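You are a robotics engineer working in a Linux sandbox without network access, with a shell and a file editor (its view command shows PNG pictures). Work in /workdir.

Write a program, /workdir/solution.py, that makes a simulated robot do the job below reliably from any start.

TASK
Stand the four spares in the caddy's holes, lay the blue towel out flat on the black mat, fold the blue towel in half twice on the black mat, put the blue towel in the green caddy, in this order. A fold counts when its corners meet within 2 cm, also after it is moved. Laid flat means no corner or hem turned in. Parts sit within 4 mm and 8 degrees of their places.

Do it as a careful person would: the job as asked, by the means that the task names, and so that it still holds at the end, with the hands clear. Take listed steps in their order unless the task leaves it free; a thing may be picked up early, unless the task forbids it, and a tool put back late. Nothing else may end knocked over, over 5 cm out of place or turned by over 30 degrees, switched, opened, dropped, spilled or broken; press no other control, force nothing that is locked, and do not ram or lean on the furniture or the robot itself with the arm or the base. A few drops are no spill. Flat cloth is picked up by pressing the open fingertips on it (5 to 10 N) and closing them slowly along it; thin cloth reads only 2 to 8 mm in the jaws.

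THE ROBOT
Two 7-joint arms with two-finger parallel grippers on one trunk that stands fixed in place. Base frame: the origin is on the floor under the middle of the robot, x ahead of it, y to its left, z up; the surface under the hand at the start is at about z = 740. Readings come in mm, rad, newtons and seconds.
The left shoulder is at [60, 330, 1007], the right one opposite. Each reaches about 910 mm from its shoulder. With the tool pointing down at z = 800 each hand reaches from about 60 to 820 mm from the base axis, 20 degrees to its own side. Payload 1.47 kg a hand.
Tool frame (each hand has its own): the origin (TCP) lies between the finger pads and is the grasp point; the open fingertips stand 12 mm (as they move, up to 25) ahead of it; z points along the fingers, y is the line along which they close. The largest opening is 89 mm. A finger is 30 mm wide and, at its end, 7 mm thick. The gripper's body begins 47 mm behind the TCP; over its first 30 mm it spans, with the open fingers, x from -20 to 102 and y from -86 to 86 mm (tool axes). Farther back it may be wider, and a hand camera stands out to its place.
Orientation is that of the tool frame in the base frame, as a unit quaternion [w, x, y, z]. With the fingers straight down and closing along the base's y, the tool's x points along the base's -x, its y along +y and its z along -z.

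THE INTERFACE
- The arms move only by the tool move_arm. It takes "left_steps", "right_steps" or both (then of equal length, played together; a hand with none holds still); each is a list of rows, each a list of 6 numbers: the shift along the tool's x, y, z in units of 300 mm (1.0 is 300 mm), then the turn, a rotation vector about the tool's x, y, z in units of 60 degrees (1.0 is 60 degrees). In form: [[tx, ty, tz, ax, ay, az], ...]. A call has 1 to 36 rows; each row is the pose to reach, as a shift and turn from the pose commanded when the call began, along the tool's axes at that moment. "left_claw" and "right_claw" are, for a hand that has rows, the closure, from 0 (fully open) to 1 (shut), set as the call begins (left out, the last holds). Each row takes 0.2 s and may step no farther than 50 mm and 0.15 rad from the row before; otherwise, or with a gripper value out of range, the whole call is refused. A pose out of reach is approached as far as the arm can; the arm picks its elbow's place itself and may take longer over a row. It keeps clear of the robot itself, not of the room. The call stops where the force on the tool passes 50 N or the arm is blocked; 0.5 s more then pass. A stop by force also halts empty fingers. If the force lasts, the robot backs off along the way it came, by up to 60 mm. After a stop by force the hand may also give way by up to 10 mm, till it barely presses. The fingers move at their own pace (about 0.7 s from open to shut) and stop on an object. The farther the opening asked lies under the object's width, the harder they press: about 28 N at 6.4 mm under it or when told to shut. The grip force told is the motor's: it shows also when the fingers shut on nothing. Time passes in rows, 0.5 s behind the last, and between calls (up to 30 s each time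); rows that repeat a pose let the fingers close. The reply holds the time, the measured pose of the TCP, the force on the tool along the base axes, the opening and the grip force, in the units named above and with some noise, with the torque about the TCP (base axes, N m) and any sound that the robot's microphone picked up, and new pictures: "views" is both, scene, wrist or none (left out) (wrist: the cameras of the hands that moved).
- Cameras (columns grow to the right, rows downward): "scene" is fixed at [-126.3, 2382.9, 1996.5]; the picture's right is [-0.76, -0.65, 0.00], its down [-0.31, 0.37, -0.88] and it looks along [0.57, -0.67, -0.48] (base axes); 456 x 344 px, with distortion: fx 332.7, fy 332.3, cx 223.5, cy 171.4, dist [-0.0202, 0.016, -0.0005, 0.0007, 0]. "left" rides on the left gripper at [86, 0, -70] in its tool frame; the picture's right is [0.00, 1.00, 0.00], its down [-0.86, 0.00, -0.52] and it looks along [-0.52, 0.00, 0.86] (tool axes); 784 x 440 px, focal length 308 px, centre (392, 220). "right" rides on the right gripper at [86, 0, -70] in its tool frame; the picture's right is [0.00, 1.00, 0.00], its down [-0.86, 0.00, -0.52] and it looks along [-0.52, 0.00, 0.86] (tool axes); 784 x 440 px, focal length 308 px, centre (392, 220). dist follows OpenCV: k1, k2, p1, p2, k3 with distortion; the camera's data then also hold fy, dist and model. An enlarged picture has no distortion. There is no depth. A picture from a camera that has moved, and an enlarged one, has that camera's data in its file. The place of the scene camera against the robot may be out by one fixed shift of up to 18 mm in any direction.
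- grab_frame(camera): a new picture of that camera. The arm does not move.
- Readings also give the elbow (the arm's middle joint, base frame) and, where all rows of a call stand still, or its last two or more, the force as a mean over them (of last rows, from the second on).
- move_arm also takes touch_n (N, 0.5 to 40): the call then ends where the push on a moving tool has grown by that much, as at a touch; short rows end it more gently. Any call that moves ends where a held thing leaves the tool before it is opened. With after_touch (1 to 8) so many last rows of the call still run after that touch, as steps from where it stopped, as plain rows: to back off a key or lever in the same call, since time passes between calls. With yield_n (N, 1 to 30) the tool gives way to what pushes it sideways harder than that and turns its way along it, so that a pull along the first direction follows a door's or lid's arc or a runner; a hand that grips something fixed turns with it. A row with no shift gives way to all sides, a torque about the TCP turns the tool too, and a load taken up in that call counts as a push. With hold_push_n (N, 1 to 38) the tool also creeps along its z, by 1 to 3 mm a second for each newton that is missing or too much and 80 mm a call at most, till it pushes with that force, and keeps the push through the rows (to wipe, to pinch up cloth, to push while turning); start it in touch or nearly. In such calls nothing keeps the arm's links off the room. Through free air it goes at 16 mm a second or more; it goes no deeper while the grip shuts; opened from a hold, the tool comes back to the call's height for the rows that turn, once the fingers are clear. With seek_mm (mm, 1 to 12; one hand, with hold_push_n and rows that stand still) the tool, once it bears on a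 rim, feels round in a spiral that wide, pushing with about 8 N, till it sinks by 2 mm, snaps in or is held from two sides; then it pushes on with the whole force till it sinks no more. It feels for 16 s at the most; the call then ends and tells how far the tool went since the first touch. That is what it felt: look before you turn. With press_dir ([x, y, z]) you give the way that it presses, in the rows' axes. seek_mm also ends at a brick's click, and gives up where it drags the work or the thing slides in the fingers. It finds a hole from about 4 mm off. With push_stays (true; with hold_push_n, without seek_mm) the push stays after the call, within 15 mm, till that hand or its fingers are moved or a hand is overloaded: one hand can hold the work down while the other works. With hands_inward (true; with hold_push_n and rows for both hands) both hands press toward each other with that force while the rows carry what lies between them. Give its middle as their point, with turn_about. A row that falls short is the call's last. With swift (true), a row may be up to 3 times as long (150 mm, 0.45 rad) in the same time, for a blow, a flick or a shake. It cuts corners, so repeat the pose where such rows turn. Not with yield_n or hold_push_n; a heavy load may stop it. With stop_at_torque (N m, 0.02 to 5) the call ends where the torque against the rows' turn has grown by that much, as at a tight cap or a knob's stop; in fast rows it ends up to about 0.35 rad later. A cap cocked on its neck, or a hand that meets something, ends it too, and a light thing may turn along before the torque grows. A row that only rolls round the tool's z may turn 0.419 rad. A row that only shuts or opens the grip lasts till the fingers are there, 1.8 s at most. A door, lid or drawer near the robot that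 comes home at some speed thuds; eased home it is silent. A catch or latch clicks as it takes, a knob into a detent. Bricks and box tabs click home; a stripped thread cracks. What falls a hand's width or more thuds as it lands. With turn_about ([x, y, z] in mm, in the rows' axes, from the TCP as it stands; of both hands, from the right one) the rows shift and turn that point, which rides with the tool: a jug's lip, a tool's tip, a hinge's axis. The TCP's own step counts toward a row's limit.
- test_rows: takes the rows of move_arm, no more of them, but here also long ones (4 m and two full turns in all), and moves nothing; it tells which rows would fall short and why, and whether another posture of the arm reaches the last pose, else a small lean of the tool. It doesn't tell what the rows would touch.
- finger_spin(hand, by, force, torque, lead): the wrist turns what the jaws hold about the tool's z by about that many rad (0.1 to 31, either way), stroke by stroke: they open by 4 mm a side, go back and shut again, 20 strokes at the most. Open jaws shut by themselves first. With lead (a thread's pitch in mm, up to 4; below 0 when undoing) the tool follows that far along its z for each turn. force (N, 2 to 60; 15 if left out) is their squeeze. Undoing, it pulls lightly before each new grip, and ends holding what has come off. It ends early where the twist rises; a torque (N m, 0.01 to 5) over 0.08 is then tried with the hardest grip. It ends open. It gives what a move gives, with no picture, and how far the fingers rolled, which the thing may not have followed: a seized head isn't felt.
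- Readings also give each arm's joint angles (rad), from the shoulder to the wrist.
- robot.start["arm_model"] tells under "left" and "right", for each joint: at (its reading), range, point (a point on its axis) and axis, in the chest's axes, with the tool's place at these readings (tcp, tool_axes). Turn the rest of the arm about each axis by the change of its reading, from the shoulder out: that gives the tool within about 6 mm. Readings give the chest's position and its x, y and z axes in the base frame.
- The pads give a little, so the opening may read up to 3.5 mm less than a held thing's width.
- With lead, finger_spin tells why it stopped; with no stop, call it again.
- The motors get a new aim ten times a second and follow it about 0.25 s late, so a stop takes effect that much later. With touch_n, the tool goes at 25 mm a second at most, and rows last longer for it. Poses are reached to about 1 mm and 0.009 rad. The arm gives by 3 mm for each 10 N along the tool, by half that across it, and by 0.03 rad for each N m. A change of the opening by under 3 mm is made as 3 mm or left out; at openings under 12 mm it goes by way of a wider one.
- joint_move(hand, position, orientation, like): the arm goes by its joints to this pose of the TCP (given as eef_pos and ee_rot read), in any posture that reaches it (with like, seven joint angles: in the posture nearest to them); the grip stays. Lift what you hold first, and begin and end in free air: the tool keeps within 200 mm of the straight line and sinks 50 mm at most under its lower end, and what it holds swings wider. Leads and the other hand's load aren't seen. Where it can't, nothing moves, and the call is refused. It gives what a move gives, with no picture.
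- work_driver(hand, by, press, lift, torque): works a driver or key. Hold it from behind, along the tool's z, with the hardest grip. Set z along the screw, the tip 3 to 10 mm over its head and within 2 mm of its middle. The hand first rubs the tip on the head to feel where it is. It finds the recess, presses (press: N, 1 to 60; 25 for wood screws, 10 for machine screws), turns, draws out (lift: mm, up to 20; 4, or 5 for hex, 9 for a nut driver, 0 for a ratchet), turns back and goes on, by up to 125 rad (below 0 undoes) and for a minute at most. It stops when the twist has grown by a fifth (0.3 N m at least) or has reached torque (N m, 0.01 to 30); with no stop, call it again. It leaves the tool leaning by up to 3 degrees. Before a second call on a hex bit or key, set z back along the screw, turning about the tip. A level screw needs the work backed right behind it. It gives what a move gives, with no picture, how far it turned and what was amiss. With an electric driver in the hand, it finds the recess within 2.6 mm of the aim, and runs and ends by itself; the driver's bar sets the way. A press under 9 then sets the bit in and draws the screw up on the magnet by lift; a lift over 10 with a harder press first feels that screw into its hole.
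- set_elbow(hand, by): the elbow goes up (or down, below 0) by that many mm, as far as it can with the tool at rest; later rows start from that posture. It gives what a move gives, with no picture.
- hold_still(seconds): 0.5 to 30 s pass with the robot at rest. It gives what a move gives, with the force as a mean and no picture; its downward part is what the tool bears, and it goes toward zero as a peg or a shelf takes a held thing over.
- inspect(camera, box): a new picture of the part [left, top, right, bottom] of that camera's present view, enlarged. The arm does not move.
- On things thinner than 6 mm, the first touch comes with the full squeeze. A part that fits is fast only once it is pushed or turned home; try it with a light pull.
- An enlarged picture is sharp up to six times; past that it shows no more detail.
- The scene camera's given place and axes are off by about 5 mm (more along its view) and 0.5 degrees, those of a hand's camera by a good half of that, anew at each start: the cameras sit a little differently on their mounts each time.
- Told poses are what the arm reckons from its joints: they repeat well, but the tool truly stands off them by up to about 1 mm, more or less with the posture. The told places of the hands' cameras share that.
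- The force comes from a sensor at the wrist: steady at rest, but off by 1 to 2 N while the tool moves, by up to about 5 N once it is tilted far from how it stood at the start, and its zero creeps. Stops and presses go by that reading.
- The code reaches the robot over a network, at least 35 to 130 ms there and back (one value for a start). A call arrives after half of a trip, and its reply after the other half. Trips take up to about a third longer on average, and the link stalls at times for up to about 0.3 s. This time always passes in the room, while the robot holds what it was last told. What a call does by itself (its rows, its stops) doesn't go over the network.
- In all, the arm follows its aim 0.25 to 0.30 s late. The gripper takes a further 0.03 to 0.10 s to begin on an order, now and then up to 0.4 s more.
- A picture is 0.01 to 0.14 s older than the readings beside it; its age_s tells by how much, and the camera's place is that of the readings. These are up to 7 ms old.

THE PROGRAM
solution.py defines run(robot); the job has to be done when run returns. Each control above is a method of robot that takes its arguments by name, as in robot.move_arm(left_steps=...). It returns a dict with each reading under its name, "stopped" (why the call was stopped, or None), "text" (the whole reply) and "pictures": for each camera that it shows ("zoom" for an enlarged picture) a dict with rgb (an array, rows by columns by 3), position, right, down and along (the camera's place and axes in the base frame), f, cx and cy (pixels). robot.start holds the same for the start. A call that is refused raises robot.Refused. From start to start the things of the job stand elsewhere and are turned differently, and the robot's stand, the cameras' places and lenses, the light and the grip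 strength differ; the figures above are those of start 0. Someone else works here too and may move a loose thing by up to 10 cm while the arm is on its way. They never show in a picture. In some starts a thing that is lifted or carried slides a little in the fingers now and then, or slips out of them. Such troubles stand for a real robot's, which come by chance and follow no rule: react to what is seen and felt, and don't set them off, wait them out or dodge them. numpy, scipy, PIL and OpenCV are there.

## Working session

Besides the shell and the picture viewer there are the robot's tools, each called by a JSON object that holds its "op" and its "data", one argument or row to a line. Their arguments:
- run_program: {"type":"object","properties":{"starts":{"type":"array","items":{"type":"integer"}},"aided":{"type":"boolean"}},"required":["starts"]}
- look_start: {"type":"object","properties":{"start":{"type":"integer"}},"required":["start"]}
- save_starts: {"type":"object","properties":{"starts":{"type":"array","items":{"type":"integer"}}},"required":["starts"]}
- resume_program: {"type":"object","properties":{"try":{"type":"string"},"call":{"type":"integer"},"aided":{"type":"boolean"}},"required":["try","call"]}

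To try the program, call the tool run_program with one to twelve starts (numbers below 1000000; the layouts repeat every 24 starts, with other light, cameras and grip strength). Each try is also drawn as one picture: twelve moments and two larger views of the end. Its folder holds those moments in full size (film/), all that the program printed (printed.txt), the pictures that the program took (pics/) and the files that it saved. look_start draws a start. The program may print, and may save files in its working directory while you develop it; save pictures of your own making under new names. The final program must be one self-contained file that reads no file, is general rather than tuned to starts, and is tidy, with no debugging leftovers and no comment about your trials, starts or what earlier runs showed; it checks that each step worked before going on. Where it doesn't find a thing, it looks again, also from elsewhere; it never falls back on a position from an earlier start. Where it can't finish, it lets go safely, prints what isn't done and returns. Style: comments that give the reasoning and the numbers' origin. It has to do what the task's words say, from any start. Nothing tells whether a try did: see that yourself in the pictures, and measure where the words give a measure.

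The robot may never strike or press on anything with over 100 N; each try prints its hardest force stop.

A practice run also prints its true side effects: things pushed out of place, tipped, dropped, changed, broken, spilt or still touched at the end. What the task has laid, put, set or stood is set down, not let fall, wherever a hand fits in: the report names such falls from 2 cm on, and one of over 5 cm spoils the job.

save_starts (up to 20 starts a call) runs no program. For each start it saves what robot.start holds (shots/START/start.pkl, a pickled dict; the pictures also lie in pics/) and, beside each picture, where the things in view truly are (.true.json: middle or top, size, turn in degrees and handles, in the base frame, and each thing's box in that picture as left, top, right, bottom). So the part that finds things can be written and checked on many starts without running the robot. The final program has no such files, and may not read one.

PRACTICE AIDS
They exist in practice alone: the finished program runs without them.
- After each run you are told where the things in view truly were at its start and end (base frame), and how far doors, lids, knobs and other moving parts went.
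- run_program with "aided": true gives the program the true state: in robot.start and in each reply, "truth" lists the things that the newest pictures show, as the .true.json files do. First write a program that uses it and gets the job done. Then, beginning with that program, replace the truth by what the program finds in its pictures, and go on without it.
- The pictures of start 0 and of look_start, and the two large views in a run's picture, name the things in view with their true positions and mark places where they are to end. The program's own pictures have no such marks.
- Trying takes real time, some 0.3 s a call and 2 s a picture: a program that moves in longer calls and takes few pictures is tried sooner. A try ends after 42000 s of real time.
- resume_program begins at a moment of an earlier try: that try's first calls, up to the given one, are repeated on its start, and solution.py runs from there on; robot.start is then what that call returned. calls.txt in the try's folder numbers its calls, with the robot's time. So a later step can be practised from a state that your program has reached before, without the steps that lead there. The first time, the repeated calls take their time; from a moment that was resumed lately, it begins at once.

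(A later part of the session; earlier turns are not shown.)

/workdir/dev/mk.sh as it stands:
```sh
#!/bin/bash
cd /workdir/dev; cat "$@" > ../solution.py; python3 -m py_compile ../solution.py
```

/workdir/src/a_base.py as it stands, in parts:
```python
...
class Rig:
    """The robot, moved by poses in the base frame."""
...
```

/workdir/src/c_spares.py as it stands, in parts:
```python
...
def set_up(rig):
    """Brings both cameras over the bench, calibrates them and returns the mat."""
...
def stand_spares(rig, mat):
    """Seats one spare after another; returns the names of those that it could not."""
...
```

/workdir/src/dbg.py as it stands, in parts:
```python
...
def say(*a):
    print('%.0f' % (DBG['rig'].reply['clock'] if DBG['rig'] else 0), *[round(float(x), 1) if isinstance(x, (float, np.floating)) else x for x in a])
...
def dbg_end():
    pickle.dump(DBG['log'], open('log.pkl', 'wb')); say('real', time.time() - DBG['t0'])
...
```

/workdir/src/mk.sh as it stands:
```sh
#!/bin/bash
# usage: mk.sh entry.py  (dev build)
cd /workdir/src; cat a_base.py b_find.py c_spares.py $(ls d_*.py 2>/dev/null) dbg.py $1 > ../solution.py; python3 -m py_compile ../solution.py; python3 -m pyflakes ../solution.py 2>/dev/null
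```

```bash
cd /workdir/src && cat c_spares.py dbg.py t1.py
```

```text
# ---------------------------------------------------------------------------------- the bench

# From 430 mm up a camera takes in 600 by 1100 mm; its fingers hide only what is nearer than x = 540.
LOOKOUT = {hand: np.array([600., 200. * SIDE[hand], MAT + 430]) for hand in HANDS}
# Other viewpoints, as offsets from the first.
ELSEWHERE = np.array([[0, 0, 0], [70, 0, -40], [-40, 90, -20], [50, 170, -50], [40, -110, -30]], float)


def park(rig, hand):
    """Draws a hand back toward its shoulder, out of the other's way."""
    rig.move({hand: (np.array([450., 330. * SIDE[hand] - 60 * (hand == 'right') * SIDE[hand], 1120.]), tool(0, LOOK_DOWN))})


def look_from(rig, hand, eye, axes=tool(0, LOOK_DOWN), jaws=None):
    rig.move({hand: looking(eye, axes)}, jaws, rest=1)
    return rig.view(hand)


def search(rig, finder, what):
    """Applies a finder to the right camera's view of the bench, from one place after another."""
    for offset in ELSEWHERE:
        found = finder(look_from(rig, 'right', LOOKOUT['right'] + offset, jaws=WIDE))
        if found is not None:
            return found
    raise Setback(f'{what} is not to be seen')


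def set_up(rig):
    """Brings both cameras over the bench, calibrates them and returns the mat."""
    for hand in HANDS:
        rig.posture(hand, looking(LOOKOUT[hand]), ELBOW_UP[hand])
    for hand in HANDS:
        rig.calibrate(hand, [View(rig.robot.start['pictures'][hand]), rig.view(hand)])
    left = rig.view('left')
    park(rig, 'left')
    mat = search(rig, find_mat, 'the mat')
    rig.gains = {'left': white_balance(left, mat), 'right': white_balance(rig.view('right'), mat)}
    return mat


# ---------------------------------------------------------------------------------- the spares

LEAN = 25                     # with this lean the arm reaches the block, and the camera sees the hole
CLEAR = MAT + 135             # at this height of the TCP the fingers pass over every standing spare
ROOM = 14                     # the jaws open this much wider than a spare to go down round it


def clearance(point, axes, opening, others):
    """The least gap between the gripper and other spares, given as {spare: place}."""
    # A finger is 8 mm thick at its tip and its links stand out more and more toward the body.
    shell = [(x, side * (opening / 2 + out), z) for side in (1, -1) for x in (-15, 0, 15)
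             for z, out in ((20, 0), (20, 8), (0, 9), (-12, 14), (-25, 24), (-40, 40))]
    shell += [(x, y, z) for x in (-20, 20, 60, 102) for y in range(-60, 61, 30) for z in (-47, -77)]
    shell = point + np.array(shell) @ axes.T
    gap = 50.
    for spare, place in others.items():
        way = toward(place.heading) if place.lying else UP
        along = (shell - place.foot) @ way
        beside = np.linalg.norm(shell - place.foot - along[:, None] * way, axis=1) - spare.rings[-1][0] - 3 * (spare is PHIAL)
        gap = min(gap, np.maximum(beside, np.maximum(along - spare.height, -along)).min())
    return gap


def grasp_of(spare, place, heading):
    """The spare is held by the ends of the pads, 14 mm ahead of the TCP."""
    axes = tool(heading, LEAN)
    return place.foot + spare.grip * UP - 14 * axes[:, 2], axes


def best_heading(rig, spare, place, others):
    """The heading that leaves the fingers most room, else the easiest, and that room."""
    easy = bearing('right', place.foot) / 2
    if spare is CARTON:
        headings = [wrap(place.heading, 90) + quarter for quarter in (-90, 0, 90)]
    else:
        headings = range(-40, 81, 10)
    rooms = {heading: clearance(*grasp_of(spare, place, heading), spare.width + ROOM, others)
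             for heading in headings
             if -50 <= heading <= 85 and rig.reaches('right', grasp_of(spare, place, heading))}
    if not rooms:
        return easy, -50.
    heading = max(rooms, key=lambda heading: min(rooms[heading], 12) - 0.05 * abs(heading - easy))
    return heading, rooms[heading]


def around(point, size):
    return Box(at_height(point, MAT), 0., size, size)


def pick(rig, spare, place, others):
    """Grips a standing spare. It is looked at again from close by, as it may have been moved."""
    heading = best_heading(rig, spare, place, others)[0]
    for _ in range(3):
        axes = tool(heading, LEAN)
        view = look_from(rig, 'right', at_height(place.foot, CLEAR + 100), axes, spare.width + ROOM)
        seen = find_spare(view, spare, around(place.foot, 90))
        if seen is None or seen.lying:
            raise Setback(f'the {spare.name} no longer stands where it stood')
        moved, place = distance(seen.foot, place.foot), seen
        heading = best_heading(rig, spare, place, others)[0]
        if moved < 8:
            break
    point, axes = grasp_of(spare, place, heading)
    rig.move({'right': (at_height(point, CLEAR), axes)})
    rig.move({'right': (point, axes)}, step=5, touch_n=4)
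    if rig.stopped:
        raise Setback(f'a finger met something beside the {spare.name}')
    seen = find_spare(rig.view('right'), spare, around(place.foot, 30))
    if seen is None or distance(seen.foot, place.foot) > 5:
        raise Setback(f'the {spare.name} is not between the fingers')
    return place, close_on(rig, spare, place.foot)


def close_on(rig, spare, point):
    """Closes the jaws; returns where the given point of the spare then is in the tool's frame."""
    # 3 mm under the width holds firmly and spares the carton.
    rig.grip('right', spare.width - 3)
    check_held(rig, spare)
    held = rig.axes('right').T @ (point - rig.position('right'))
    return held * [1, 0, 1]                        # the jaws have centred it


def check_held(rig, spare):
    if not -1.8 < rig.opening('right') - spare.width < 3:
        raise Setback(f'the {spare.name} is not in the jaws')


def lower_to_touch(rig, depth, force=3):
    rig.move({'right': (rig.position('right') - depth * UP, None)}, step=4, touch_n=force)


def insert(rig, spare, held, caddy):
    """Carries the held spare to its hole and lets it down to the caddy's floor; returns the hole."""
    # The carton has to be square to its hole. The tube's is next to the wall, which the wrist
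    # keeps off by leaning toward it.
    axes = tool(caddy.box.heading - 20 * (spare is TUBE), LEAN)

    def over(point, z):
        return at_height(point, z) - axes @ held, axes

    def foot():
        return rig.position('right') + rig.axes('right') @ held

    high = MAT + PHIAL.height + 10
    front = -55 * toward(caddy.box.heading)
    hole = caddy.holes[spare]
    rig.move({'right': [(rig.position('right') + (high - foot()[2]) * UP, None), over(hole + front, high),
                        over(hole + front, BLOCK_TOP + 25)]}, rest=2)
    check_held(rig, spare)
    hole = find_hole(rig.view('right'), Caddy(caddy.box, around(hole, 24), None), spare)
    if hole is None:
        return None
    rig.move({'right': [over(hole, BLOCK_TOP + 25), over(hole, BLOCK_TOP + 12)]}, rest=1)
    # The arm misses a pose by up to 1 mm and half a degree, and the hole is only 0.7 mm wider a side.
    rig.move({'right': (rig.position('right') + at_height(hole, BLOCK_TOP + 12) - foot(), None)}, rest=1)
    lower_to_touch(rig, foot()[2] - CADDY_FLOOR + 1.5)
    say('first touch', spare.name, foot() - hole, rig.opening('right'))  #DBG
    if rig.stopped and foot()[2] > CADDY_FLOOR + 6:
        check_held(rig, spare)
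        rig.play({'right': [rig.pose('right')] * 4}, hold_push_n=6, seek_mm=4,
                 press_dir=(rig.axes('right').T @ -UP).tolist())
        say('seek', foot() - hole, str(rig.stopped)[30:100])  #DBG
    check_held(rig, spare)
    # It may have slid in the jaws, so half of the hole's depth is taken as being in.
    return hole if foot()[2] < BLOCK_TOP - 14 else None


def let_go(rig, spare, room=5):
    """Opens just enough to be free, as the gaps beside a seated spare are 14 mm, and draws off."""
    rig.grip('right', spare.width + room)
    rig.move({'right': (at_height(rig.position('right'), CLEAR + 5), None)}, step=25)


def put_back(rig, spare, held, pose):
    """Stands the held spare where it was taken from, so that it can be gripped afresh."""
    high = pose[0][2] + PHIAL.height + 10
    rig.move({'right': [(at_height(rig.position('right'), high), None), (at_height(pose[0], high), pose[1]),
                        (pose[0] + 20 * UP, None)]})
    lower_to_touch(rig, 30)
    let_go(rig, spare, ROOM)


def seat(rig, spare, place, others, caddy):
    place, held = pick(rig, spare, place, others)
    taken = rig.pose('right')
    hole = insert(rig, spare, held, caddy)
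    if hole is None:
        put_back(rig, spare, held, taken)
        raise Setback(f'the {spare.name} did not go into its hole')
    let_go(rig, spare)
    # From straight above only its top shows, and that has to lie over the hole.
    view = look_from(rig, 'right', at_height(hole, CLEAR + 108), tool(caddy.box.heading - 20 * (spare is TUBE), LEAN))
    seen = find_spare(view, spare, around(hole, 36))
    say('seated', spare.name, seen and (seen.foot - hole, seen.lying, seen.misfit))  #DBG
    if seen is None or seen.lying or distance(seen.foot[:2], hole[:2]) > 5:
        keep(view, 'not seated')  #DBG
        raise Setback(f'the {spare.name} does not stand in its hole')


def survey_holes(rig):
    """Finds the caddy and, from close above its block, the holes that are empty."""
    caddy = search(rig, find_caddy, 'the caddy')
    view = look_from(rig, 'right', caddy.block.point(-40, 10, CLEAR + 125))
    holes = {spare: find_hole(view, caddy, spare) for spare in SPARES}
    return caddy._replace(holes={spare: hole for spare, hole in holes.items() if hole is not None})


def survey_spares(rig, mat, caddy, wanted):
    """Where the wanted spares are. They may have been moved 100 mm, or have fallen into the caddy."""
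    area = mat._replace(length=mat.length + 40, width=mat.width + 160)
    places = {}

    def finder(view):
        for spare in wanted:
            place = places.get(spare) or find_spare(view, spare, area)
            if place:
                places[spare] = place
        keep(view, 'survey', [middle_of(s, p) for s, p in places.items()], true=False)  #DBG
        return places if len(places) == len(wanted) else None

    try:
        return search(rig, finder, 'a spare')
    except Setback:
        return places


def stand_spares(rig, mat):
    """Seats one spare after another; returns the names of those that it could not."""
    wanted, caddy = list(SPARES), None
    for _ in range(16):
        try:
            caddy = caddy or survey_holes(rig)
            places = survey_spares(rig, mat, caddy, wanted)
            others = {spare: {s: p for s, p in places.items() if s is not spare} for spare in places}
            ready = [spare for spare in wanted if spare in places and spare in caddy.holes]
            if not ready:
                raise Setback('no spare with an empty hole is to be seen')
            # Take the first in order round which the fingers have 4 mm, else the one with most room.
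            spare = max(ready, key=lambda s: min(best_heading(rig, s, places[s], others[s])[1], 4) - 50 * places[s].lying)
            seat(rig, spare, places[spare], others[spare], caddy)
            wanted.remove(spare)
        except Setback as setback:
            print(f'Trying again: {setback}.')
            caddy = None
            rig.grip('right', min(rig.opening('right') + 8, WIDE))
            rig.move({'right': (at_height(rig.position('right'), max(CLEAR + 40, rig.position('right')[2])), None)})
        if not wanted:
            break
    return [spare.name for spare in wanted]


# ---- development hooks
import time, pickle
np.set_printoptions(precision=1, suppress=True, linewidth=200)
TRUTH = {}; DBG = dict(n=0, elbow=0, t0=time.time(), verbose=False, rig=None, log=[])
def dbg_truth(reply):
    for t in reply.get('truth', None) or []:
        TRUTH[t['name'] + ('T' if 'top' in t else '')] = t
def dbg_call(rig, control):
    DBG['rig'] = rig; dbg_truth(rig.reply)
    e = rig.reply['right_elbow'][1]
    if e < -385 and e < DBG['elbow'] - 3: DBG['elbow'] = e; say('ELBOW', e, rig.position('right'))
    if DBG['verbose']: say(control, *[(rig.position(h), rig.opening(h), np.round(rig.reply[h + '_joint angles'], 1).tolist()) for h in HANDS], str(rig.stopped)[:60])
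def say(*a):
    print('%.0f' % (DBG['rig'].reply['clock'] if DBG['rig'] else 0), *[round(float(x), 1) if isinstance(x, (float, np.floating)) else x for x in a])
def corners():
    t = TRUTH.get('blue towel'); return t and np.array(t['own_corners'])
def towel(tag=''):
    c = corners()
    if c is not None: say('TOWEL', tag, c.astype(int).tolist(), int(TRUTH['blue towel']['top_z']))
def keep(view, name='', marks=(), lines=(), true=True):
    o = np.ascontiguousarray(view.rgb.clip(0, 255).astype(np.uint8)[:, :, ::-1])
    for p in marks: cv2.circle(o, tuple(map(int, view.pixels(p))), 4, (0, 255, 255), 1)
    for l in lines: cv2.polylines(o, [view.pixels(l).astype(np.int32)], True, (0, 255, 0), 1)
    if true and corners() is not None:
        for i, p in enumerate(corners()):
            q = tuple(map(int, np.clip(view.pixels(p), -99, 999))); cv2.circle(o, q, 2, (0, 0, 255), 1); cv2.putText(o, str(i), (q[0] + 4, q[1]), 0, 0.45, (0, 0, 255))
    DBG['n'] += 1; cv2.putText(o, '%d %s t=%.0f' % (DBG['n'], name, DBG['rig'].reply['clock'] if DBG['rig'] else 0), (10, 22), 0, 0.7, (0, 255, 0), 2)
    cv2.imwrite('top%03d.png' % DBG['n'], o)
    DBG['log'].append((name, view.eye, view.axes, view.rgb.clip(0, 255).astype(np.uint8), dict(TRUTH)))
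def scene(name=''):
    r = DBG['rig'].robot.inspect(camera='scene', box=[310, 105, 400, 195]); dbg_truth(r); keep(View(r['pictures']['zoom']), name)
def dbg_end():
    pickle.dump(DBG['log'], open('log.pkl', 'wb')); say('real', time.time() - DBG['t0'])
ARM={'left': {'at': [0.47717, -0.08604, 0.0384, 2.06123, 0.00349, 1.16658, -2.62759], 'range': [[-3.05433, 3.05433], [-2.02458, 2.05949], [-3.05433, 3.05433], [-0.05236, 3.15905], [-3.05433, 3.05433], [-1.65806, 3.10669], [-3.05433, 3.05433]], 'point': [[60.0, 330.0, 0.0], [60.0, 330.0, 0.0], [37.6, 341.6, 291.9], [83.2, 315.8, 296.4], [383.8, 145.7, 232.9], [383.8, 145.7, 232.9], [449.9, 108.4, 135.8]], 'axis': [[0.0, 0.0, -1.0], [0.4592, 0.8883, 0.0], [0.0763, -0.0394, -0.9963], [0.4928, 0.8701, 0.0033], [-0.8005, 0.4519, 0.3936], [0.4916, 0.8708, 0.0], [0.0002, -0.0002, 1.0]], 'slides': [False, False, False, False, False, False, False], 'tcp': [449.9, 108.4, -14.0], 'tool_axes': [[-1.0, 0.0, 0.0002], [0.0, 1.0, 0.0002], [-0.0002, 0.0002, -1.0]]}, 'right': {'at': [-1.53135, -0.50702, 1.34809, 1.95913, 0.51103, 1.33884, 2.79846], 'range': [[-3.05433, 3.05433], [-2.02458, 2.05949], [-3.05433, 3.05433], [-0.05236, 3.15905], [-3.05433, 3.05433], [-1.65806, 3.10669], [-3.05433, 3.05433]], 'point': [[60.0, -330.0, 0.0], [60.0, -330.0, 0.0], [54.4, -187.8, 256.1], [105.9, -195.9, 261.8], [447.2, -277.6, 248.2], [447.2, -277.6, 248.2], [518.7, -302.8, 151.1]], 'axis': [[0.0, 0.0, 1.0], [0.9992, 0.0395, 0.0], [-0.0192, 0.4852, 0.8742], [0.1871, 0.8606, -0.4736], [0.9163, -0.3267, -0.2318], [0.3364, 0.9417, 0.0024], [-0.001, 0.003, -1.0]], 'slides': [False, False, False, False, False, False, False], 'tcp': [518.5, -302.4, 1.3], 'tool_axes': [[-1.0, -0.0001, 0.001], [-0.0001, 1.0, 0.003], [-0.001, 0.003, -1.0]]}, 'chest': [0.1, -0.1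, 1007.1]}
def dbg_start(robot):
    robot.start.setdefault('arm_model', ARM); robot.start.setdefault('chest position', ARM['chest']); dbg_truth(robot.start)
def topple(rig, mat):
    places = survey_spares(rig, mat, None, SPARES)
    rng = np.random.default_rng(int(abs(places[POT].foot[0] * 7)))
    spots = [(600, -200), (720, -215), (590, -40), (700, -60)]
    for spare, spot in zip(sorted(places, key=lambda s: places[s].foot[1]), spots):
        others = {s: p for s, p in places.items() if s is not spare}
        place, held = pick(rig, spare, places[spare], others); del places[spare]
        h = rng.uniform(-20, 50); foot = place.foot; k = rng.integers(3)
        rig.rise('right', 100)
        axes = [tool(h, 65), turn(toward(h), 40) @ tool(h, 25), turn(toward(h), -40) @ tool(h, 25)][k]
        p = at_height(foot, MAT + 14) - axes @ held
        rig.move({'right': [(p + 100 * UP, axes), (p + 15 * UP, axes)]}); lower_to_touch(rig, 25)
        rig.grip('right', WIDE); rig.move({'right': (rig.position('right') - 60 * axes[:, 2], None)}); rig.rise('right', 80)
        keep(look_from(rig, 'right', at_height(foot, CLEAR + 130)), spare.name, true=False)
    for o in ELSEWHERE[:2]: keep(look_from(rig, 'right', LOOKOUT['right'] + o), 'all', true=False)
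def run(robot):
    rig = Rig(robot); mat = set_up(rig)
    try: topple(rig, mat)
    finally: dbg_end()
```

```bash
cd /workdir/dev && ls && cat lib2.py && cat e15.py e16.py
```

```text
both.sh
c1.py
c2.py
c3.py
c4.py
crop.py
e1.py
e10.py
e11.py
e12.py
e13.py
e14.py
e15.py
e16.py
e17.py
e18.py
e19.py
e2.py
e20.py
e21.py
e22.py
e23.py
e24.py
e25.py
e26.py
e27.py
e28.py
e29.py
e3.py
e30.py
e31.py
e32.py
e33.py
e4.py
e5.py
e6.py
e7.py
e8.py
e9.py
k1.py
k2.py
k3.py
k4.py
k5.py
k6.py
k7.py
lib0.py
lib1.py
lib2.py
m1.py
m2.py
mk.sh
mock.py
sh.py
sim.py
tp.py
viz.py

OTHER={'left':'right','right':'left'}
def rays(c,uv):
    uv=np.asarray(uv,float)
    r=np.array(c['along'])+((uv[...,0]-c['cx'])/c['f'])[...,None]*np.array(c['right'])+((uv[...,1]-c['cy'])/c['f'])[...,None]*np.array(c['down'])
    return r/np.linalg.norm(r,axis=-1,keepdims=True)
def meet(lines):
    A=np.zeros((3,3)); y=np.zeros(3)
    for o,r in lines:
        M=np.eye(3)-np.outer(r,r); A+=M; y+=M@o
    p=np.linalg.solve(A,y)
    return p,max(np.linalg.norm(np.cross(p-o,r)) for o,r in lines)
def lowest_ray(c,H,d,name=''):
    o=np.array(c['position']); m=cv2.morphologyEx(blue(c['rgb']).astype(np.uint8),cv2.MORPH_OPEN,np.ones((2,2)))
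    v,u=np.nonzero(m); r=rays(c,np.c_[u,v]+.5); P=o+r*(((H-o)@d)/(r@d))[:,None]
    ok=(np.abs((P-H)@np.cross(UP,d))<130)&(r@d>0.2)
    m[v[~ok],u[~ok]]=0
    n,lab,st,_=cv2.connectedComponentsWithStats(m); k=1+st[1:,4].argmax()
    sel=lab[v,u]==k; z=np.where(sel,P[:,2],9e9); low=z<z.min()+2
    im=c['rgb'][:,:,::-1].copy(); cv2.circle(im,(int(u[low].mean()),int(v[low].mean())),5,(0,0,255),1)
    _n[0]+=1; cv2.putText(im,'%d %s'%(_n[0],name),(10,20),0,0.6,(0,255,0)); cv2.imwrite('top%02d.png'%_n[0],im)
    return (o,unit(r[low].mean(0))),P[low].mean(0)
def eye(c,R): return np.array(c,float)-R@np.array([86,0,-70.]),R
def take_lowest(b,h):
    g=OTHER[h]; H=b.pos(g)+15*b.rot(g)[:,2]; th=bearing(h,H); d=rz(th)[:,0]; R=ori(th,85); side=-SIDE[h]*rz(th)[:,1]
    c=b.go(**{h:eye(H-250*d-[0,0,170],R)},claws={h:0},views='wrist')['pictures'][h]
    l1,t=lowest_ray(c,H,d,'v1'); print('  t1',t)
    t=l1[0]+(t-l1[0])*0.75
    p=t-190*d+55*side+[0,0,50]; R=ori(bearing(h,p),88)
    c=b.go(**{h:eye(p,R)},views='wrist')['pictures'][h]
    l2,t2=lowest_ray(c,H,d,'v2'); R=ori(th,95)
    t,e=meet([l1,l2]); print('  t2',t2,t,'%.1f'%e)
    c=b.go(**{h:(t-75*d+[0,0,10],R)},views='wrist')['pictures'][h]
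    l3,t3=lowest_ray(c,H,d,'v3'); t,e=meet([l2,l3]); print('  t3',t,'%.1f'%e,meet([l1,l2,l3])); b.towel()
    c=b.go(**{h:(t+[0,0,10],R)},step=25,views='wrist')['pictures'][h]; lowest_ray(c,H,d,'in')
    c=b.grip(h,1,n=1,views='wrist')['pictures'][h]; lowest_ray(c,H,d,'shut')
    return H[2]-t[2]
def shake(b,hs,n=3,amp=110):
    b.play({h:[(b.pos(h)+[0,0,dz],b.rot(h)) for dz in [-amp,-amp,0,0]*n] for h in hs},swift=True)
def stretch(b,far,f=2.0):
    u=unit(b.pos('left')-b.pos('right')); D=np.linalg.norm(b.pos('left')-b.pos('right')); k=(far-D)/2
    b.go(left=(b.pos('left')+k*u,None),right=(b.pos('right')-k*u,None),step=5,touch_n=f)
    D=np.linalg.norm(b.pos('left')-b.pos('right')); print('  span %.0f'%D,b.opening('left'),b.opening('right')); return D
def pinch2(b,h,xy,R,o=40,push=6,zt=743,views='none',steps=1):
    low=tip(o)*-R[2,2]+15*abs(R[2,0])
    c=np.array([*xy,zt],float); p=c-tip(o)*R[:,2]; p[2]=zt+low
    b.go(**{h:[(p+[0,0,45],R),(p+[0,0,8],R)]},claws={h:claw(o)},views=views)
    t=b.last['clock']
    for k in range(0,steps+1):
        r=b.play({h:[(b.pos(h),b.rot(h))]*2},{h:claw(o*(1-k/steps))},hold_push_n=push,views=views if k==steps else 'none')
        print('   k%d o %.1f f %.1f z %.1f F %s t %.1f'%(k,b.opening(h),r[h+'_grip_force'],b.pos(h)[2]-tip(max(b.opening(h),0)),b.force(h),r['clock']-t))
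    return p
def close(b,h,xy,name='',w=60):
    c=b.last.get('pictures',{}).get(h) or b.cam[h]
    u,v=proj(c,[*xy,750]); z=b.zoom(h,[max(0,u-w*1.29),max(0,v-w),min(784,u+w*1.29),min(440,v+w)]); o=z['rgb'][:,:,::-1].copy()
    _n[0]+=1; cv2.putText(o,'%d %s'%(_n[0],name),(10,20),0,0.6,(0,255,0)); cv2.imwrite('top%02d.png'%_n[0],o)
def keep(c,name=''):
    o=c['rgb'][:,:,::-1].copy(); _n[0]+=1; cv2.putText(o,'%d %s'%(_n[0],name),(10,20),0,0.6,(0,255,0)); cv2.imwrite('top%02d.png'%_n[0],o)
def at(xy,R,o=0,z=743):
    """TCP place that puts the fingertips' lowest edge at height z over xy"""
    t=tip(o); e=R@np.array([-15*np.sign(R[2,0]) if abs(R[2,0])>0.05 else 0,0,t])
    return np.array([xy[0],xy[1],z],float)-e
def look(b,h,xy,name):
    c=b.go(**{h:eye([xy[0]-50,xy[1],880],ori(bearing(h,xy),45))},claws={h:0},views='wrist')['pictures'][h]; keep(c,name); b.towel()
def pinchN(b,spots,o=44,push=9,zt=743):
    P={h:at(xy,R,o,zt) for h,(xy,R) in spots.items()}
    b.go(**{h:[(P[h]+[0,0,60],spots[h][1]),(P[h]+[0,0,8],spots[h][1])] for h in spots},claws={h:claw(o) for h in spots})
    for oo in (o,0):
        r=b.play({h:[(b.pos(h),b.rot(h))]*2 for h in spots},{h:claw(oo) for h in spots},hold_push_n=push,views='wrist' if oo==0 else 'none')
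        print('  t=%.1f'%r['clock'],[(h,b.opening(h),b.pos(h).round(1).tolist(),b.force(h).tolist()) for h in spots],r['stopped'])
    return r
def edge_pinch(b,h,xy,inward,R,depth=38,gap=5,push=6,zt=743,steps=4):
    u=np.array([*inward,0.]); o=depth+gap; inner=np.array([*xy,0.])+u*depth
    p=at(inner-u*o/2,R,o,zt)
    b.go(**{h:[(p+[0,0,60],R),(p+[0,0,7],R)]},claws={h:claw(o)})
    b.go(**{h:(p-[0,0,6],R)},step=5,touch_n=3)
    os=np.r_[np.linspace(o,14,steps)[1:],0]
    for oo in os:
        q=inner-u*max(oo,4)/2; q[2]=b.pos(h)[2]
        r=b.play({h:[(q,R)]},{h:claw(oo)},hold_push_n=push,views='wrist')
        print('  t=%.1f'%r['clock'],b.opening(h),b.pos(h).round(1).tolist(),b.force(h).tolist(),r['stopped']); keep(r['pictures'][h],'o%.0f'%oo)
    return r
def zoomkeep(b,h,name,box=(292,150,492,330)):
    keep(b.zoom(h,box),name)
def scrape(b,h,xy,inward,R0,sched,gap=6,push=5,zt=743):
    """sched: (opening, how far the outer pad is inside the edge, lean)"""
    u=np.array([*inward,0.]); e=np.array([*xy,zt],float); ax=np.cross(u,UP)
    def pose(o,d,lean):
        R=rotv(ax*np.radians(lean))@R0; y=R[:,1]*np.sign(R[:,1]@u)
        return e+u*d+[0,0,7*np.sin(np.radians(max(lean,0)))]+y*o/2-R[:,2]*tip(o),R
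    o,d,lean=sched[0]; p,R=pose(o,d,lean); print(R[:,2])
    b.go(**{h:[(p+[0,0,60],R),(p+[0,0,7],R)]},claws={h:claw(o)})
    b.go(**{h:(p-[0,0,6],R)},step=5,touch_n=3)
    r=b.play({h:[(b.pos(h),R)]*2},hold_push_n=push); print(b.pos(h)-p,b.force(h))
    for o,d,lean in sched[1:]:
        q,R=pose(max(o,4),d,lean)
        r=b.play({h:[(q,R)]},{h:claw(o)},hold_push_n=push)
        print('  t=%.1f'%r['clock'],b.opening(h),b.pos(h)-q,b.force(h).tolist(),r['stopped']); zoomkeep(b,h,'o%.0f'%o); b.towel()
    return r
def run(robot):
    b=Bot(robot); t0=time.time()
    b.go(left=[rad('left',(640,40,1300),60),rad('left',(670,-100,1370),80)])
    b.jm('right',*rad('right',(530,-260,1100),45),[0.15,-0.3,0,2.4,0,0.4,0])
    b.verbose=True
    L=take_lowest(b,'right'); print('L',L,time.time()-t0)
    b.verbose=False
    if b.opening('right')<0.8: return
    b.go(left=[rad('left',(680,60,1300),65),rad('left',(700,170,1150),40,30),rad('left',(740,195,1020),28,50)],
         right=[rad('right',(680,-130,1050),75),rad('right',(700,-145,1060),45,-30),rad('right',(740,-145,1020),28,-50)])
    D=stretch(b,430); scene(b,'taut')
    yl,yr=b.pos('left')[1]-4,b.pos('right')[1]+4
    b.go(left=[rad('left',(750,yl,965),28,50),rad('left',(650,yl,900),22,50),rad('left',(520,yl,785),15,50)],right=[rad('right',(750,yr,965),28,-50),rad('right',(650,yr,900),22,-50),rad('right',(520,yr,785),15,-50)],step=48)
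    b.grip('right',0.5,n=1)
    r=b.go(right=[(b.pos('right')+[0,-20,60],None),((540,-80,1070),ori(0,31))],claws={'right':0},views='wrist')
    top(b,'right',r['pictures']['right'])
    print('real',time.time()-t0)
def run(robot):
    b=Bot(robot); t0=time.time()
    p=pinch(b,'right',(648.5,-20),ori(-14,0),o=44,push=9,views='wrist')
    b.go(right=(p+[0,0,40],None)); print(b.opening('right'))
    if b.opening('right')<0.8: return
    b.go(left=[rad('left',(580,190,900),20,50),rad('left',(740,60,1130),35,50)],right=[((650,-60,900),ori(10,15)),rad('right',(740,-210,1130),35,-20)])
    b.towel(); scene(b,'up')
    shake(b,['left','right'],2); 
    D=stretch(b,345); scene(b,'taut')
    yl,yr=b.pos('left')[1]-4,b.pos('right')[1]+4
    b.go(left=rad('left',(790,yl,1015),35,50),right=rad('right',(790,yr,1015),35,-20),hold=3)
    b.go(left=[rad('left',(690,yl,950),28,50),rad('left',(555,yl,778),20,50)],right=[rad('right',(690,yr,950),28,-20),rad('right',(555,yr,778),20,-20)],step=48,views='wrist')
    b.play({h:[(b.pos(h),b.rot(h))] for h in ('left','right')},{'left':0.6,'right':0.6})
    r=b.go(left=[(b.pos('left')+[-20,10,60],None),((520,230,1050),ori(0,31))],right=[(b.pos('right')+[-20,-10,60],None),((550,-80,1070),ori(0,31))],claws={'right':0.6},views='wrist')
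    top(b,'right',r['pictures']['right'])
    print('real',time.time()-t0)
```

```bash
cd /workdir/src && cat > t2.py <<'EOF'
def run(robot):
    rig = Rig(robot)
    try:
        mat = set_up(rig)
        say('left', stand_spares(rig, mat))
    finally: dbg_end()
EOF
./mk.sh t2.py; cat ../dev/e20.py ../dev/e29.py ../dev/e32.py
```

```text
def run(robot):
    b=Bot(robot); t0=time.time()
    b.jm('left',(520,200,1050),ori(0,31),[0.3,-0.2,0,2.2,-0.3,0.5,0.6])
    RL,RR=ori(0,0,90),ori(0,0,-90)
    b.go(left=((640,100,900),RL),right=((640,-237,900),RR))
    r=pinchN(b,{'left':((668,64),RL),'right':((669,-238),RR)}); keep(r['pictures']['left'],'L'); 
    r=b.go(left=((700,62,925),ori(0,10,90)),right=((700,-236,925),ori(0,10,-90)),hold=2,views='wrist'); keep(r['pictures']['left'],'up'); print(b.opening('left'),b.opening('right'))
    scene(b,'up')
    D=stretch(b,315,1.5)
    yl,yr=b.pos('left')[1]-2,b.pos('right')[1]+2
    path=[(760,910,20),(720,872,20),(650,835,22),(590,782,25)]
    b.go(left=[((x,yl,z),ori(0,t,90)) for x,z,t in path],right=[((x,yr,z),ori(0,t,-90)) for x,z,t in path],step=30)
    b.towel()
    b.play({h:[(b.pos(h),b.rot(h))] for h in ('left','right')},{'left':0.6,'right':0.6})
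    r=b.go(left=[(b.pos('left')+[-20,0,60],None),((520,230,1050),ori(0,31))],right=[(b.pos('right')+[-20,0,60],None),((550,-80,1070),ori(0,31))],views='wrist')
    top(b,'right',r['pictures']['right'])
    look(b,'left',(640,90),'left end')
    print('real',time.time()-t0)
def run(robot):
    b=Bot(robot); t0=time.time()
    R=ori(0,0)
    r=b.go(right=[((640,-100,1000),R),((630,-150,1085),R),((630,-225,1085),R)],views='wrist',hold=3); keep(r['pictures']['right'],'hang'); scene(b,'hang')
    r=b.go(right=[((630,-190,1050),R),((630,-30,895),R)],step=25,views='wrist',hold=1); keep(r['pictures']['right'],'half'); c=b.towel()
    ye=c[0][1]; xe=c[0][0]
    r=b.go(right=[((630,-60,885),R),((630,-110,840),R),((630,ye+52,780),R)],step=20,views='wrist',hold=1); keep(r['pictures']['right'],'down'); b.towel()
    r=b.grip('right',claw(80),n=1,views='wrist'); keep(r['pictures']['right'],'open'); b.towel()
    r=b.go(right=[(b.pos('right')+[0,0,60],R),((550,-130,1000),ori(0,31))],views='wrist')
    top(b,'right',r['pictures']['right'])
    print('real',time.time()-t0)
def run(robot):
    b=Bot(robot); t0=time.time()
    R=ori(0,0)
    scrape(b,'right',(626,-67),(0,-1),R,[(86,-6,6),(64,8,6),(44,20,6),(0,40,8)])
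    r=b.go(right=((626,-125,830),R),hold=1,views='wrist'); keep(r['pictures']['right'],'up'); print(b.opening('right')); b.towel()
    r=b.go(right=((626,-190,930),R),hold=2,views='wrist'); keep(r['pictures']['right'],'up'); print(b.opening('right')); b.towel()
    R2=ori(0,15,-90)
    r=b.go(right=[((650,-250,950),ori(0,5,-45)),((735,-405,945),R2),((735,-405,905),R2)],hold=2,views='wrist'); keep(r['pictures']['right'],'over'); b.towel()
    r=b.go(right=[((705,-405,880),R2),((650,-405,840),R2),((600,-405,782),ori(0,5,-90))],step=20,hold=1,views='wrist'); keep(r['pictures']['right'],'in'); b.towel()
    b.grip('right',claw(60),n=1)
    r=b.go(right=[(b.pos('right')+[0,0,70],None),((540,-330,1000),ori(0,31))],views='wrist')
    top(b,'right',r['pictures']['right'])
    print('real',time.time()-t0)
```

{"op": "run_program", "data": {
  "starts": [0,1,2,3,4,5],
  "aided": true
}}

```text
start 0: the program ran to its end; ended at 116 s after 83 calls; force stops 0; side effects: none; picture: runs/046_start0/film.png
truly, at the start (base frame, mm): grease pot middle [671.0, -43.0, 770.0], turned -97.0 degrees; oil phial middle [623.0, -106.0, 785.0], turned -69.0 degrees; plug carton middle [727.0, -104.0, 780.0], turned -80.0 degrees; tube spanner middle [583.0, -192.0, 778.0], turned -89.0 degrees; blue towel middle [727.0, 218.0, 759.0], its own corners [[699.0, 221.0, 741.0], [672.0, 152.0, 765.0], [665.0, 182.0, 772.0], [830.0, 277.0, 741.0]], 23% lying open; black mat top [690.0, -85.0, 743.0], turned -90.0 degrees; green caddy top [648.0, -405.0, 744.0], turned -90.0 degrees; green caddy middle [675.0, -405.0, 757.0], turned -90.0 degrees
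truly, at the end (base frame, mm): grease pot middle [795.0, -341.0, 771.0], turned -118.0 degrees; oil phial middle [795.0, -391.0, 786.0], turned -79.0 degrees; plug carton middle [794.0, -433.0, 781.0], turned -90.0 degrees; tube spanner middle [795.0, -475.0, 779.0], turned -120.0 degrees; blue towel middle [727.0, 218.0, 759.0], its own corners [[699.0, 221.0, 741.0], [672.0, 152.0, 765.0], [665.0, 182.0, 772.0], [830.0, 277.0, 741.0]], 23% lying open; black mat top [690.0, -85.0, 743.0], turned -90.0 degrees; green caddy top [648.0, -405.0, 744.0], turned -90.0 degrees; green caddy middle [675.0, -405.0, 757.0], turned -90.0 degrees
35 first touch tube spanner [ -0.5   0.1 -28.3] 21.6
39 seated tube spanner (array([ -0.1,  -0.7, -29. ]), False, 0.0)
60 first touch grease pot [ -0.3  -0.3 -28.2] 40.8
63 seated grease pot (array([ -0.3,  -1.2, -29. ]), False, 0.20989497889088213)
74 swing 60 -287.1 [ 721.  -106.6  819.7] [ 733.3 -434.9  873.7]
83 first touch plug carton [-0.2 -0.6 -2.5] 24.1
90 seek [ -0.1   1.7 -28.5]  it sank and bears again, or is held from two sides; the commanded pos
93 seated plug carton (array([ -1.1,   0.8, -29. ]), False, 0.3270658254672541)
113 first touch oil phial [  0.3   0.3 -28.5] 31.6
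116 seated oil phial (array([ -0.1,  -0.9, -29. ]), False, 5.105932827334666)
116 left []
116 real 113.3

start 1: the program ran to its end; ended at 116 s after 82 calls; force stops 0; side effects: none; picture: runs/046_start1/film.png
truly, at the start (base frame, mm): grease pot middle [620.0, -47.0, 770.0], turned -89.0 degrees; oil phial middle [707.0, -102.0, 785.0], turned -69.0 degrees; plug carton middle [709.0, -173.0, 780.0], turned -66.0 degrees; tube spanner middle [586.0, -175.0, 778.0], turned -71.0 degrees; blue towel middle [727.0, 218.0, 759.0], its own corners [[699.0, 221.0, 741.0], [672.0, 152.0, 765.0], [665.0, 182.0, 772.0], [830.0, 277.0, 741.0]], 23% lying open; black mat top [690.0, -85.0, 743.0], turned -90.0 degrees; green caddy top [648.0, -405.0, 744.0], turned -90.0 degrees
truly, at the end (base frame, mm): grease pot middle [795.0, -340.0, 771.0], turned -101.0 degrees; oil phial middle [796.0, -391.0, 786.0], turned -79.0 degrees; plug carton middle [796.0, -433.0, 781.0], turned -90.0 degrees; tube spanner middle [795.0, -475.0, 779.0], turned -100.0 degrees; blue towel middle [727.0, 218.0, 759.0], its own corners [[699.0, 221.0, 741.0], [672.0, 152.0, 765.0], [665.0, 182.0, 772.0], [830.0, 277.0, 741.0]], 23% lying open; black mat top [690.0, -85.0, 743.0], turned -90.0 degrees; green caddy top [648.0, -405.0, 744.0], turned -90.0 degrees; green caddy middle [675.0, -405.0, 757.0], turned -90.0 degrees
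4 ELBOW -421.1 [ 399.7 -232.7 1052.6]
38 first touch tube spanner [  0.5  -0.4 -27.8] 21.6
41 seated tube spanner (array([  0.3,  -0.9, -29. ]), False, 0.0)
63 first touch grease pot [ -0.4  -0.  -28.2] 40.3
67 seated grease pot (array([ -0.1,   0.2, -29. ]), False, 0.5115199427892982)
87 first touch plug carton [  0.2  -0.4 -28. ] 24.1
91 seated plug carton (array([ -0.3,  -0.7, -29. ]), False, 0.31610205500271965)
102 swing 30 -279.1 [ 701.4 -103.7  814.5] [ 734.3 -391.   868.5]
113 first touch oil phial [  0.2   0.5 -28.2] 31.1
116 seated oil phial (array([ -0.1,  -0.5, -29. ]), False, 0.648045670745624)
116 left []
116 real 110.0

start 2: the program ran to its end; ended at 372 s after 289 calls; force stops 0; side effects: none; picture: runs/046_start2/film.png
truly, at the start (base frame, mm): grease pot middle [667.0, 8.0, 770.0], turned -114.0 degrees; oil phial middle [695.0, -90.0, 785.0], turned -99.0 degrees; plug carton middle [683.0, -198.0, 780.0], turned -113.0 degrees; tube spanner middle [627.0, -121.0, 778.0], turned -95.0 degrees; blue towel middle [727.0, 218.0, 759.0], its own corners [[699.0, 221.0, 741.0], [672.0, 152.0, 765.0], [665.0, 182.0, 772.0], [830.0, 277.0, 741.0]], 23% lying open; black mat top [690.0, -85.0, 743.0], turned -90.0 degrees; green caddy top [648.0, -405.0, 744.0], turned -90.0 degrees; green caddy middle [675.0, -405.0, 757.0], turned -90.0 degrees
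truly, at the end (base frame, mm): grease pot middle [795.0, -340.0, 771.0], turned -124.0 degrees; oil phial middle [795.0, -391.0, 786.0], turned -110.0 degrees; plug carton middle [728.0, -433.0, 781.0], turned -99.0 degrees; tube spanner middle [795.0, -475.0, 779.0], turned -125.0 degrees; blue towel middle [727.0, 218.0, 759.0], its own corners [[699.0, 221.0, 741.0], [672.0, 152.0, 765.0], [665.0, 182.0, 772.0], [830.0, 277.0, 741.0]], 23% lying open; black mat top [690.0, -85.0, 743.0], turned -90.0 degrees; green caddy top [648.0, -405.0, 744.0], turned -90.0 degrees; green caddy middle [675.0, -405.0, 757.0], turned -90.0 degrees
33 swing 30 -376.9 [ 732.8 -472.5  869.3] [ 790.7 -473.3  857.7]
40 first touch tube spanner [  0.1  -0.1 -28.1] 21.2
44 seated tube spanner (array([ -0.6,   0. , -29. ]), False, 0.0)
67 first touch grease pot [  0.2   0.  -27.8] 40.4
71 seated grease pot (array([  0.1,   0.3, -29. ]), False, 0.39368773606861457)
82 swing 60 -295.1 [ 677.2 -196.5  818.8] [ 734.3 -434.4  872.8]
92 first touch plug carton [ 0.3  0.1 -6.5] 24.0
110 seek [  2.5  -0.7 -15.3] 
114 seated plug carton None
Trying again: the plug carton does not stand in its hole.
152 first touch oil phial [  0.7  -0.3 -28. ] 32.0
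155 seated oil phial (array([ -0. ,  -0.6, -29. ]), False, 0.5754146247721522)
Trying again: no spare with an empty hole is to be seen.
Trying again: no spare with an empty hole is to be seen.
188 swing 90 -299.8 [ 563.  -199.2 1069.1] [ 716.3 -392.9  898.7]
Trying again: no spare with an empty hole is to be seen.
Trying again: no spare with an empty hole is to be seen.
Trying again: no spare with an empty hole is to be seen.
Trying again: no spare with an empty hole is to be seen.
268 ELBOW -401.1 [ 561.3 -200.3 1069. ]
270 swing 30 -301.0 [ 633.2 -200.1 1028. ] [ 522.3 -110.  1048.7]
Trying again: no spare with an empty hole is to be seen.
282 swing 30 -225.0 [ 562.6 -198.8 1068.3] [ 716.5 -393.1  898.7]
Trying again: no spare with an empty hole is to be seen.
Trying again: no spare with an empty hole is to be seen.
Trying again: no spare with an empty hole is to be seen.
Trying again: no spare with an empty hole is to be seen.
Trying again: no spare with an empty hole is to be seen.
372 left ['plug carton']
372 real 313.3

start 3: the program ran to its end; ended at 236 s after 134 calls; force stops 0; side effects: none; picture: runs/046_start3/film.png
truly, at the start (base frame, mm): grease pot middle [676.0, -16.0, 770.0], turned -111.0 degrees; oil phial middle [718.0, -226.0, 785.0], turned -101.0 degrees; plug carton middle [743.0, -152.0, 780.0], turned -83.0 degrees; tube spanner middle [608.0, -121.0, 778.0], turned -63.0 degrees; blue towel middle [727.0, 218.0, 759.0], its own corners [[699.0, 221.0, 741.0], [672.0, 152.0, 765.0], [665.0, 182.0, 772.0], [830.0, 277.0, 741.0]], 23% lying open; black mat top [690.0, -85.0, 743.0], turned -90.0 degrees; green caddy top [648.0, -405.0, 744.0], turned -90.0 degrees; green caddy middle [675.0, -405.0, 757.0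], turned -90.0 degrees
truly, at the end (base frame, mm): grease pot middle [795.0, -342.0, 771.0], turned -124.0 degrees; oil phial middle [795.0, -392.0, 786.0], turned -101.0 degrees; plug carton middle [795.0, -434.0, 781.0], turned -90.0 degrees; tube spanner middle [795.0, -475.0, 779.0], turned -96.0 degrees; blue towel middle [727.0, 218.0, 759.0], its own corners [[699.0, 221.0, 741.0], [672.0, 152.0, 765.0], [665.0, 182.0, 772.0], [830.0, 277.0, 741.0]], 23% lying open; black mat top [690.0, -85.0, 743.0], turned -90.0 degrees; green caddy top [648.0, -406.0, 744.0], turned -90.0 degrees; green caddy middle [675.0, -406.0, 757.0], turned -90.0 degrees
28 swing 30 -289.9 [ 602.  -122.8  815.8] [ 733.  -472.4  869.8]
38 first touch tube spanner [ 0.6 -0.3 -2.2] 21.2
46 seek [ -0.9   2.3 -28.5]  it sank and bears again, or is held from two sides; the commanded pos
50 seated tube spanner (array([ -1.,   1., -29.]), False, 0.0)
70 first touch grease pot [-0.4  0.3 -0.5] 40.5
74 seek [ -0.1   0.4 -25.6]  it sank and bears again, or is held from two sides; the commanded pos
78 seated grease pot (array([  0.2,  -1.9, -29. ]), False, 1.212768346673615)
89 swing 30 -291.0 [ 736.8 -153.1  818.7] [ 733.6 -435.   872.7]
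98 first touch plug carton [ 0.3 -0.4  1.4] 23.7
110 seek [-4.6 -7.5 -2.8] 
Trying again: the plug carton did not go into its hole.
146 first touch plug carton [ 0.9  0.3 -2. ] 23.9
157 seek [  3.6   2.7 -28.8]  it sank and bears again, or is held from two sides; the commanded pos
161 seated plug carton (array([ -0.9,   1.6, -29. ]), False, 0.3290240603963102)
180 first touch oil phial [ 0.5 -0.6 -8.8] 31.5
198 seek [-1.8  1.2 -9.1] 
Trying again: the oil phial did not go into its hole.
232 first touch oil phial [  0.2   0.1 -28. ] 31.5
236 seated oil phial (array([  0.1,  -0.1, -29. ]), False, 0.6248451858085659)
236 left []
236 real 236.6

start 4: the program ran to its end; ended at 373 s after 288 calls; force stops 0; side effects: none; picture: runs/046_start4/film.png
truly, at the start (base frame, mm): grease pot middle [662.0, -25.0, 770.0], turned -92.0 degrees; oil phial middle [657.0, -200.0, 785.0], turned -98.0 degrees; plug carton middle [725.0, -171.0, 780.0], turned -102.0 degrees; tube spanner middle [599.0, -175.0, 778.0], turned -108.0 degrees; blue towel middle [727.0, 218.0, 759.0], its own corners [[699.0, 221.0, 741.0], [672.0, 152.0, 765.0], [665.0, 182.0, 772.0], [830.0, 277.0, 741.0]], 23% lying open; black mat top [690.0, -85.0, 743.0], turned -90.0 degrees; green caddy top [648.0, -405.0, 744.0], turned -90.0 degrees
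truly, at the end (base frame, mm): grease pot middle [796.0, -341.0, 771.0], turned -102.0 degrees; oil phial middle [794.0, -391.0, 786.0], turned -108.0 degrees; plug carton middle [681.0, -437.0, 756.0], turned -89.0 degrees; tube spanner middle [794.0, -475.0, 779.0], turned -139.0 degrees; blue towel middle [727.0, 218.0, 759.0], its own corners [[699.0, 221.0, 741.0], [672.0, 152.0, 765.0], [665.0, 182.0, 772.0], [830.0, 277.0, 741.0]], 23% lying open; black mat top [690.0, -85.0, 743.0], turned -90.0 degrees; green caddy top [648.0, -405.0, 744.0], turned -90.0 degrees; green caddy middle [675.0, -405.0, 757.0], turned -90.0 degrees
4 ELBOW -424.0 [ 390.7 -248.5 1066. ]
39 first touch tube spanner [ -0.5   0.3 -27.5] 21.8
43 seated tube spanner (array([ -0.9,  -0.7, -29. ]), False, 0.0)
66 first touch grease pot [  0.3  -0.4 -27.9] 40.6
70 seated grease pot (array([  0.2,  -0.3, -29. ]), False, 0.5444058686613721)
81 swing 90 -306.1 [ 719.1 -171.   819.1] [ 732.9 -435.7  873.1]
92 first touch plug carton [  0.3  -0.7 -15.9] 24.2
109 seek [ -0.3   0.3 -22.4] 
113 seated plug carton None
Trying again: the plug carton does not stand in its hole.
150 first touch oil phial [ -0.4   0.2 -28. ] 32.0
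154 seated oil phial (array([ -0.9,  -0.6, -29. ]), False, 0.49366190179668634)
Trying again: no spare with an empty hole is to be seen.
Trying again: no spare with an empty hole is to be seen.
Trying again: no spare with an empty hole is to be seen.
Trying again: no spare with an empty hole is to be seen.
Trying again: no spare with an empty hole is to be seen.
Trying again: no spare with an empty hole is to be seen.
261 swing 90 -296.9 [ 561.4 -200.1 1068.6] [ 712.8 -396.9  898.7]
270 swing 30 -295.9 [ 632.6 -199.4 1028.6] [ 522.3 -110.  1048.7]
Trying again: no spare with an empty hole is to be seen.
282 swing 30 -222.0 [ 561.3 -201.  1069. ] [ 712.7 -396.5  898.7]
Trying again: no spare with an empty hole is to be seen.
Trying again: no spare with an empty hole is to be seen.
Trying again: no spare with an empty hole is to be seen.
Trying again: no spare with an empty hole is to be seen.
Trying again: no spare with an empty hole is to be seen.
373 left ['plug carton']
373 real 317.9

start 5: the program ran to its end; ended at 338 s after 287 calls; force stops 0; side effects: none; picture: runs/046_start5/film.png
truly, at the start (base frame, mm): grease pot middle [641.0, -32.0, 770.0], turned -106.0 degrees; oil phial middle [735.0, -223.0, 785.0], turned -78.0 degrees; plug carton middle [659.0, -211.0, 780.0], turned -124.0 degrees; tube spanner middle [610.0, -180.0, 778.0], turned -96.0 degrees; blue towel middle [727.0, 218.0, 759.0], its own corners [[699.0, 221.0, 741.0], [672.0, 152.0, 765.0], [665.0, 182.0, 772.0], [830.0, 277.0, 741.0]], 23% lying open; black mat top [690.0, -85.0, 743.0], turned -90.0 degrees; green caddy top [648.0, -405.0, 744.0], turned -90.0 degrees; green caddy middle [675.0, -405.0, 757.0], turned -90.0 degrees
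truly, at the end (base frame, mm): grease pot middle [795.0, -340.0, 771.0], turned -115.0 degrees; oil phial middle [795.0, -391.0, 786.0], turned -79.0 degrees; plug carton middle [678.0, -441.0, 756.0], turned -85.0 degrees; tube spanner middle [795.0, -474.0, 779.0], turned -117.0 degrees; blue towel middle [727.0, 218.0, 759.0], its own corners [[699.0, 221.0, 741.0], [672.0, 152.0, 765.0], [665.0, 182.0, 772.0], [830.0, 277.0, 741.0]], 23% lying open; black mat top [690.0, -85.0, 743.0], turned -90.0 degrees; green caddy top [648.0, -405.0, 744.0], turned -90.0 degrees; green caddy middle [675.0, -405.0, 757.0], turned -90.0 degrees
39 first touch tube spanner [  0.2  -0.2 -28.1] 21.6
43 seated tube spanner (array([ -0. ,  -0.1, -29. ]), False, 0.0)
68 first touch grease pot [  0.3   0.4 -27.9] 40.9
72 seated grease pot (array([ -0. ,  -0.2, -29. ]), False, 0.21530246234866957)
82 swing 120 -324.1 [ 652.6 -206.5  818.3] [ 733.6 -432.9  872.3]
92 first touch plug carton [  0.2  -0.  -29.5] 23.6
96 seated plug carton None
Trying again: the plug carton does not stand in its hole.
134 first touch oil phial [  0.2   0.1 -28.1] 31.1
138 seated oil phial (array([  0.1,  -0.5, -29. ]), False, 0.4261422513012848)
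Trying again: no spare with an empty hole is to be seen.
Trying again: no spare with an empty hole is to be seen.
Trying again: no spare with an empty hole is to be seen.
Trying again: no spare with an empty hole is to be seen.
Trying again: no spare with an empty hole is to be seen.
217 swing 90 -298.9 [ 561.3 -200.1 1068.4] [ 712.6 -390.   898.7]
225 ELBOW -406.1 [ 561.8 -200.7 1068.2]
227 swing 30 -302.1 [ 631.9 -199.5 1029.1] [ 522.3 -110.  1048.7]
Trying again: no spare with an empty hole is to be seen.
239 swing 30 -223.9 [ 562.1 -200.2 1068.4] [ 712.6 -389.2  898.7]
Trying again: no spare with an empty hole is to be seen.
Trying again: no spare with an empty hole is to be seen.
Trying again: no spare with an empty hole is to be seen.
Trying again: no spare with an empty hole is to be seen.
Trying again: no spare with an empty hole is to be seen.
Trying again: no spare with an empty hole is to be seen.
338 left ['plug carton']
338 real 284.0
```

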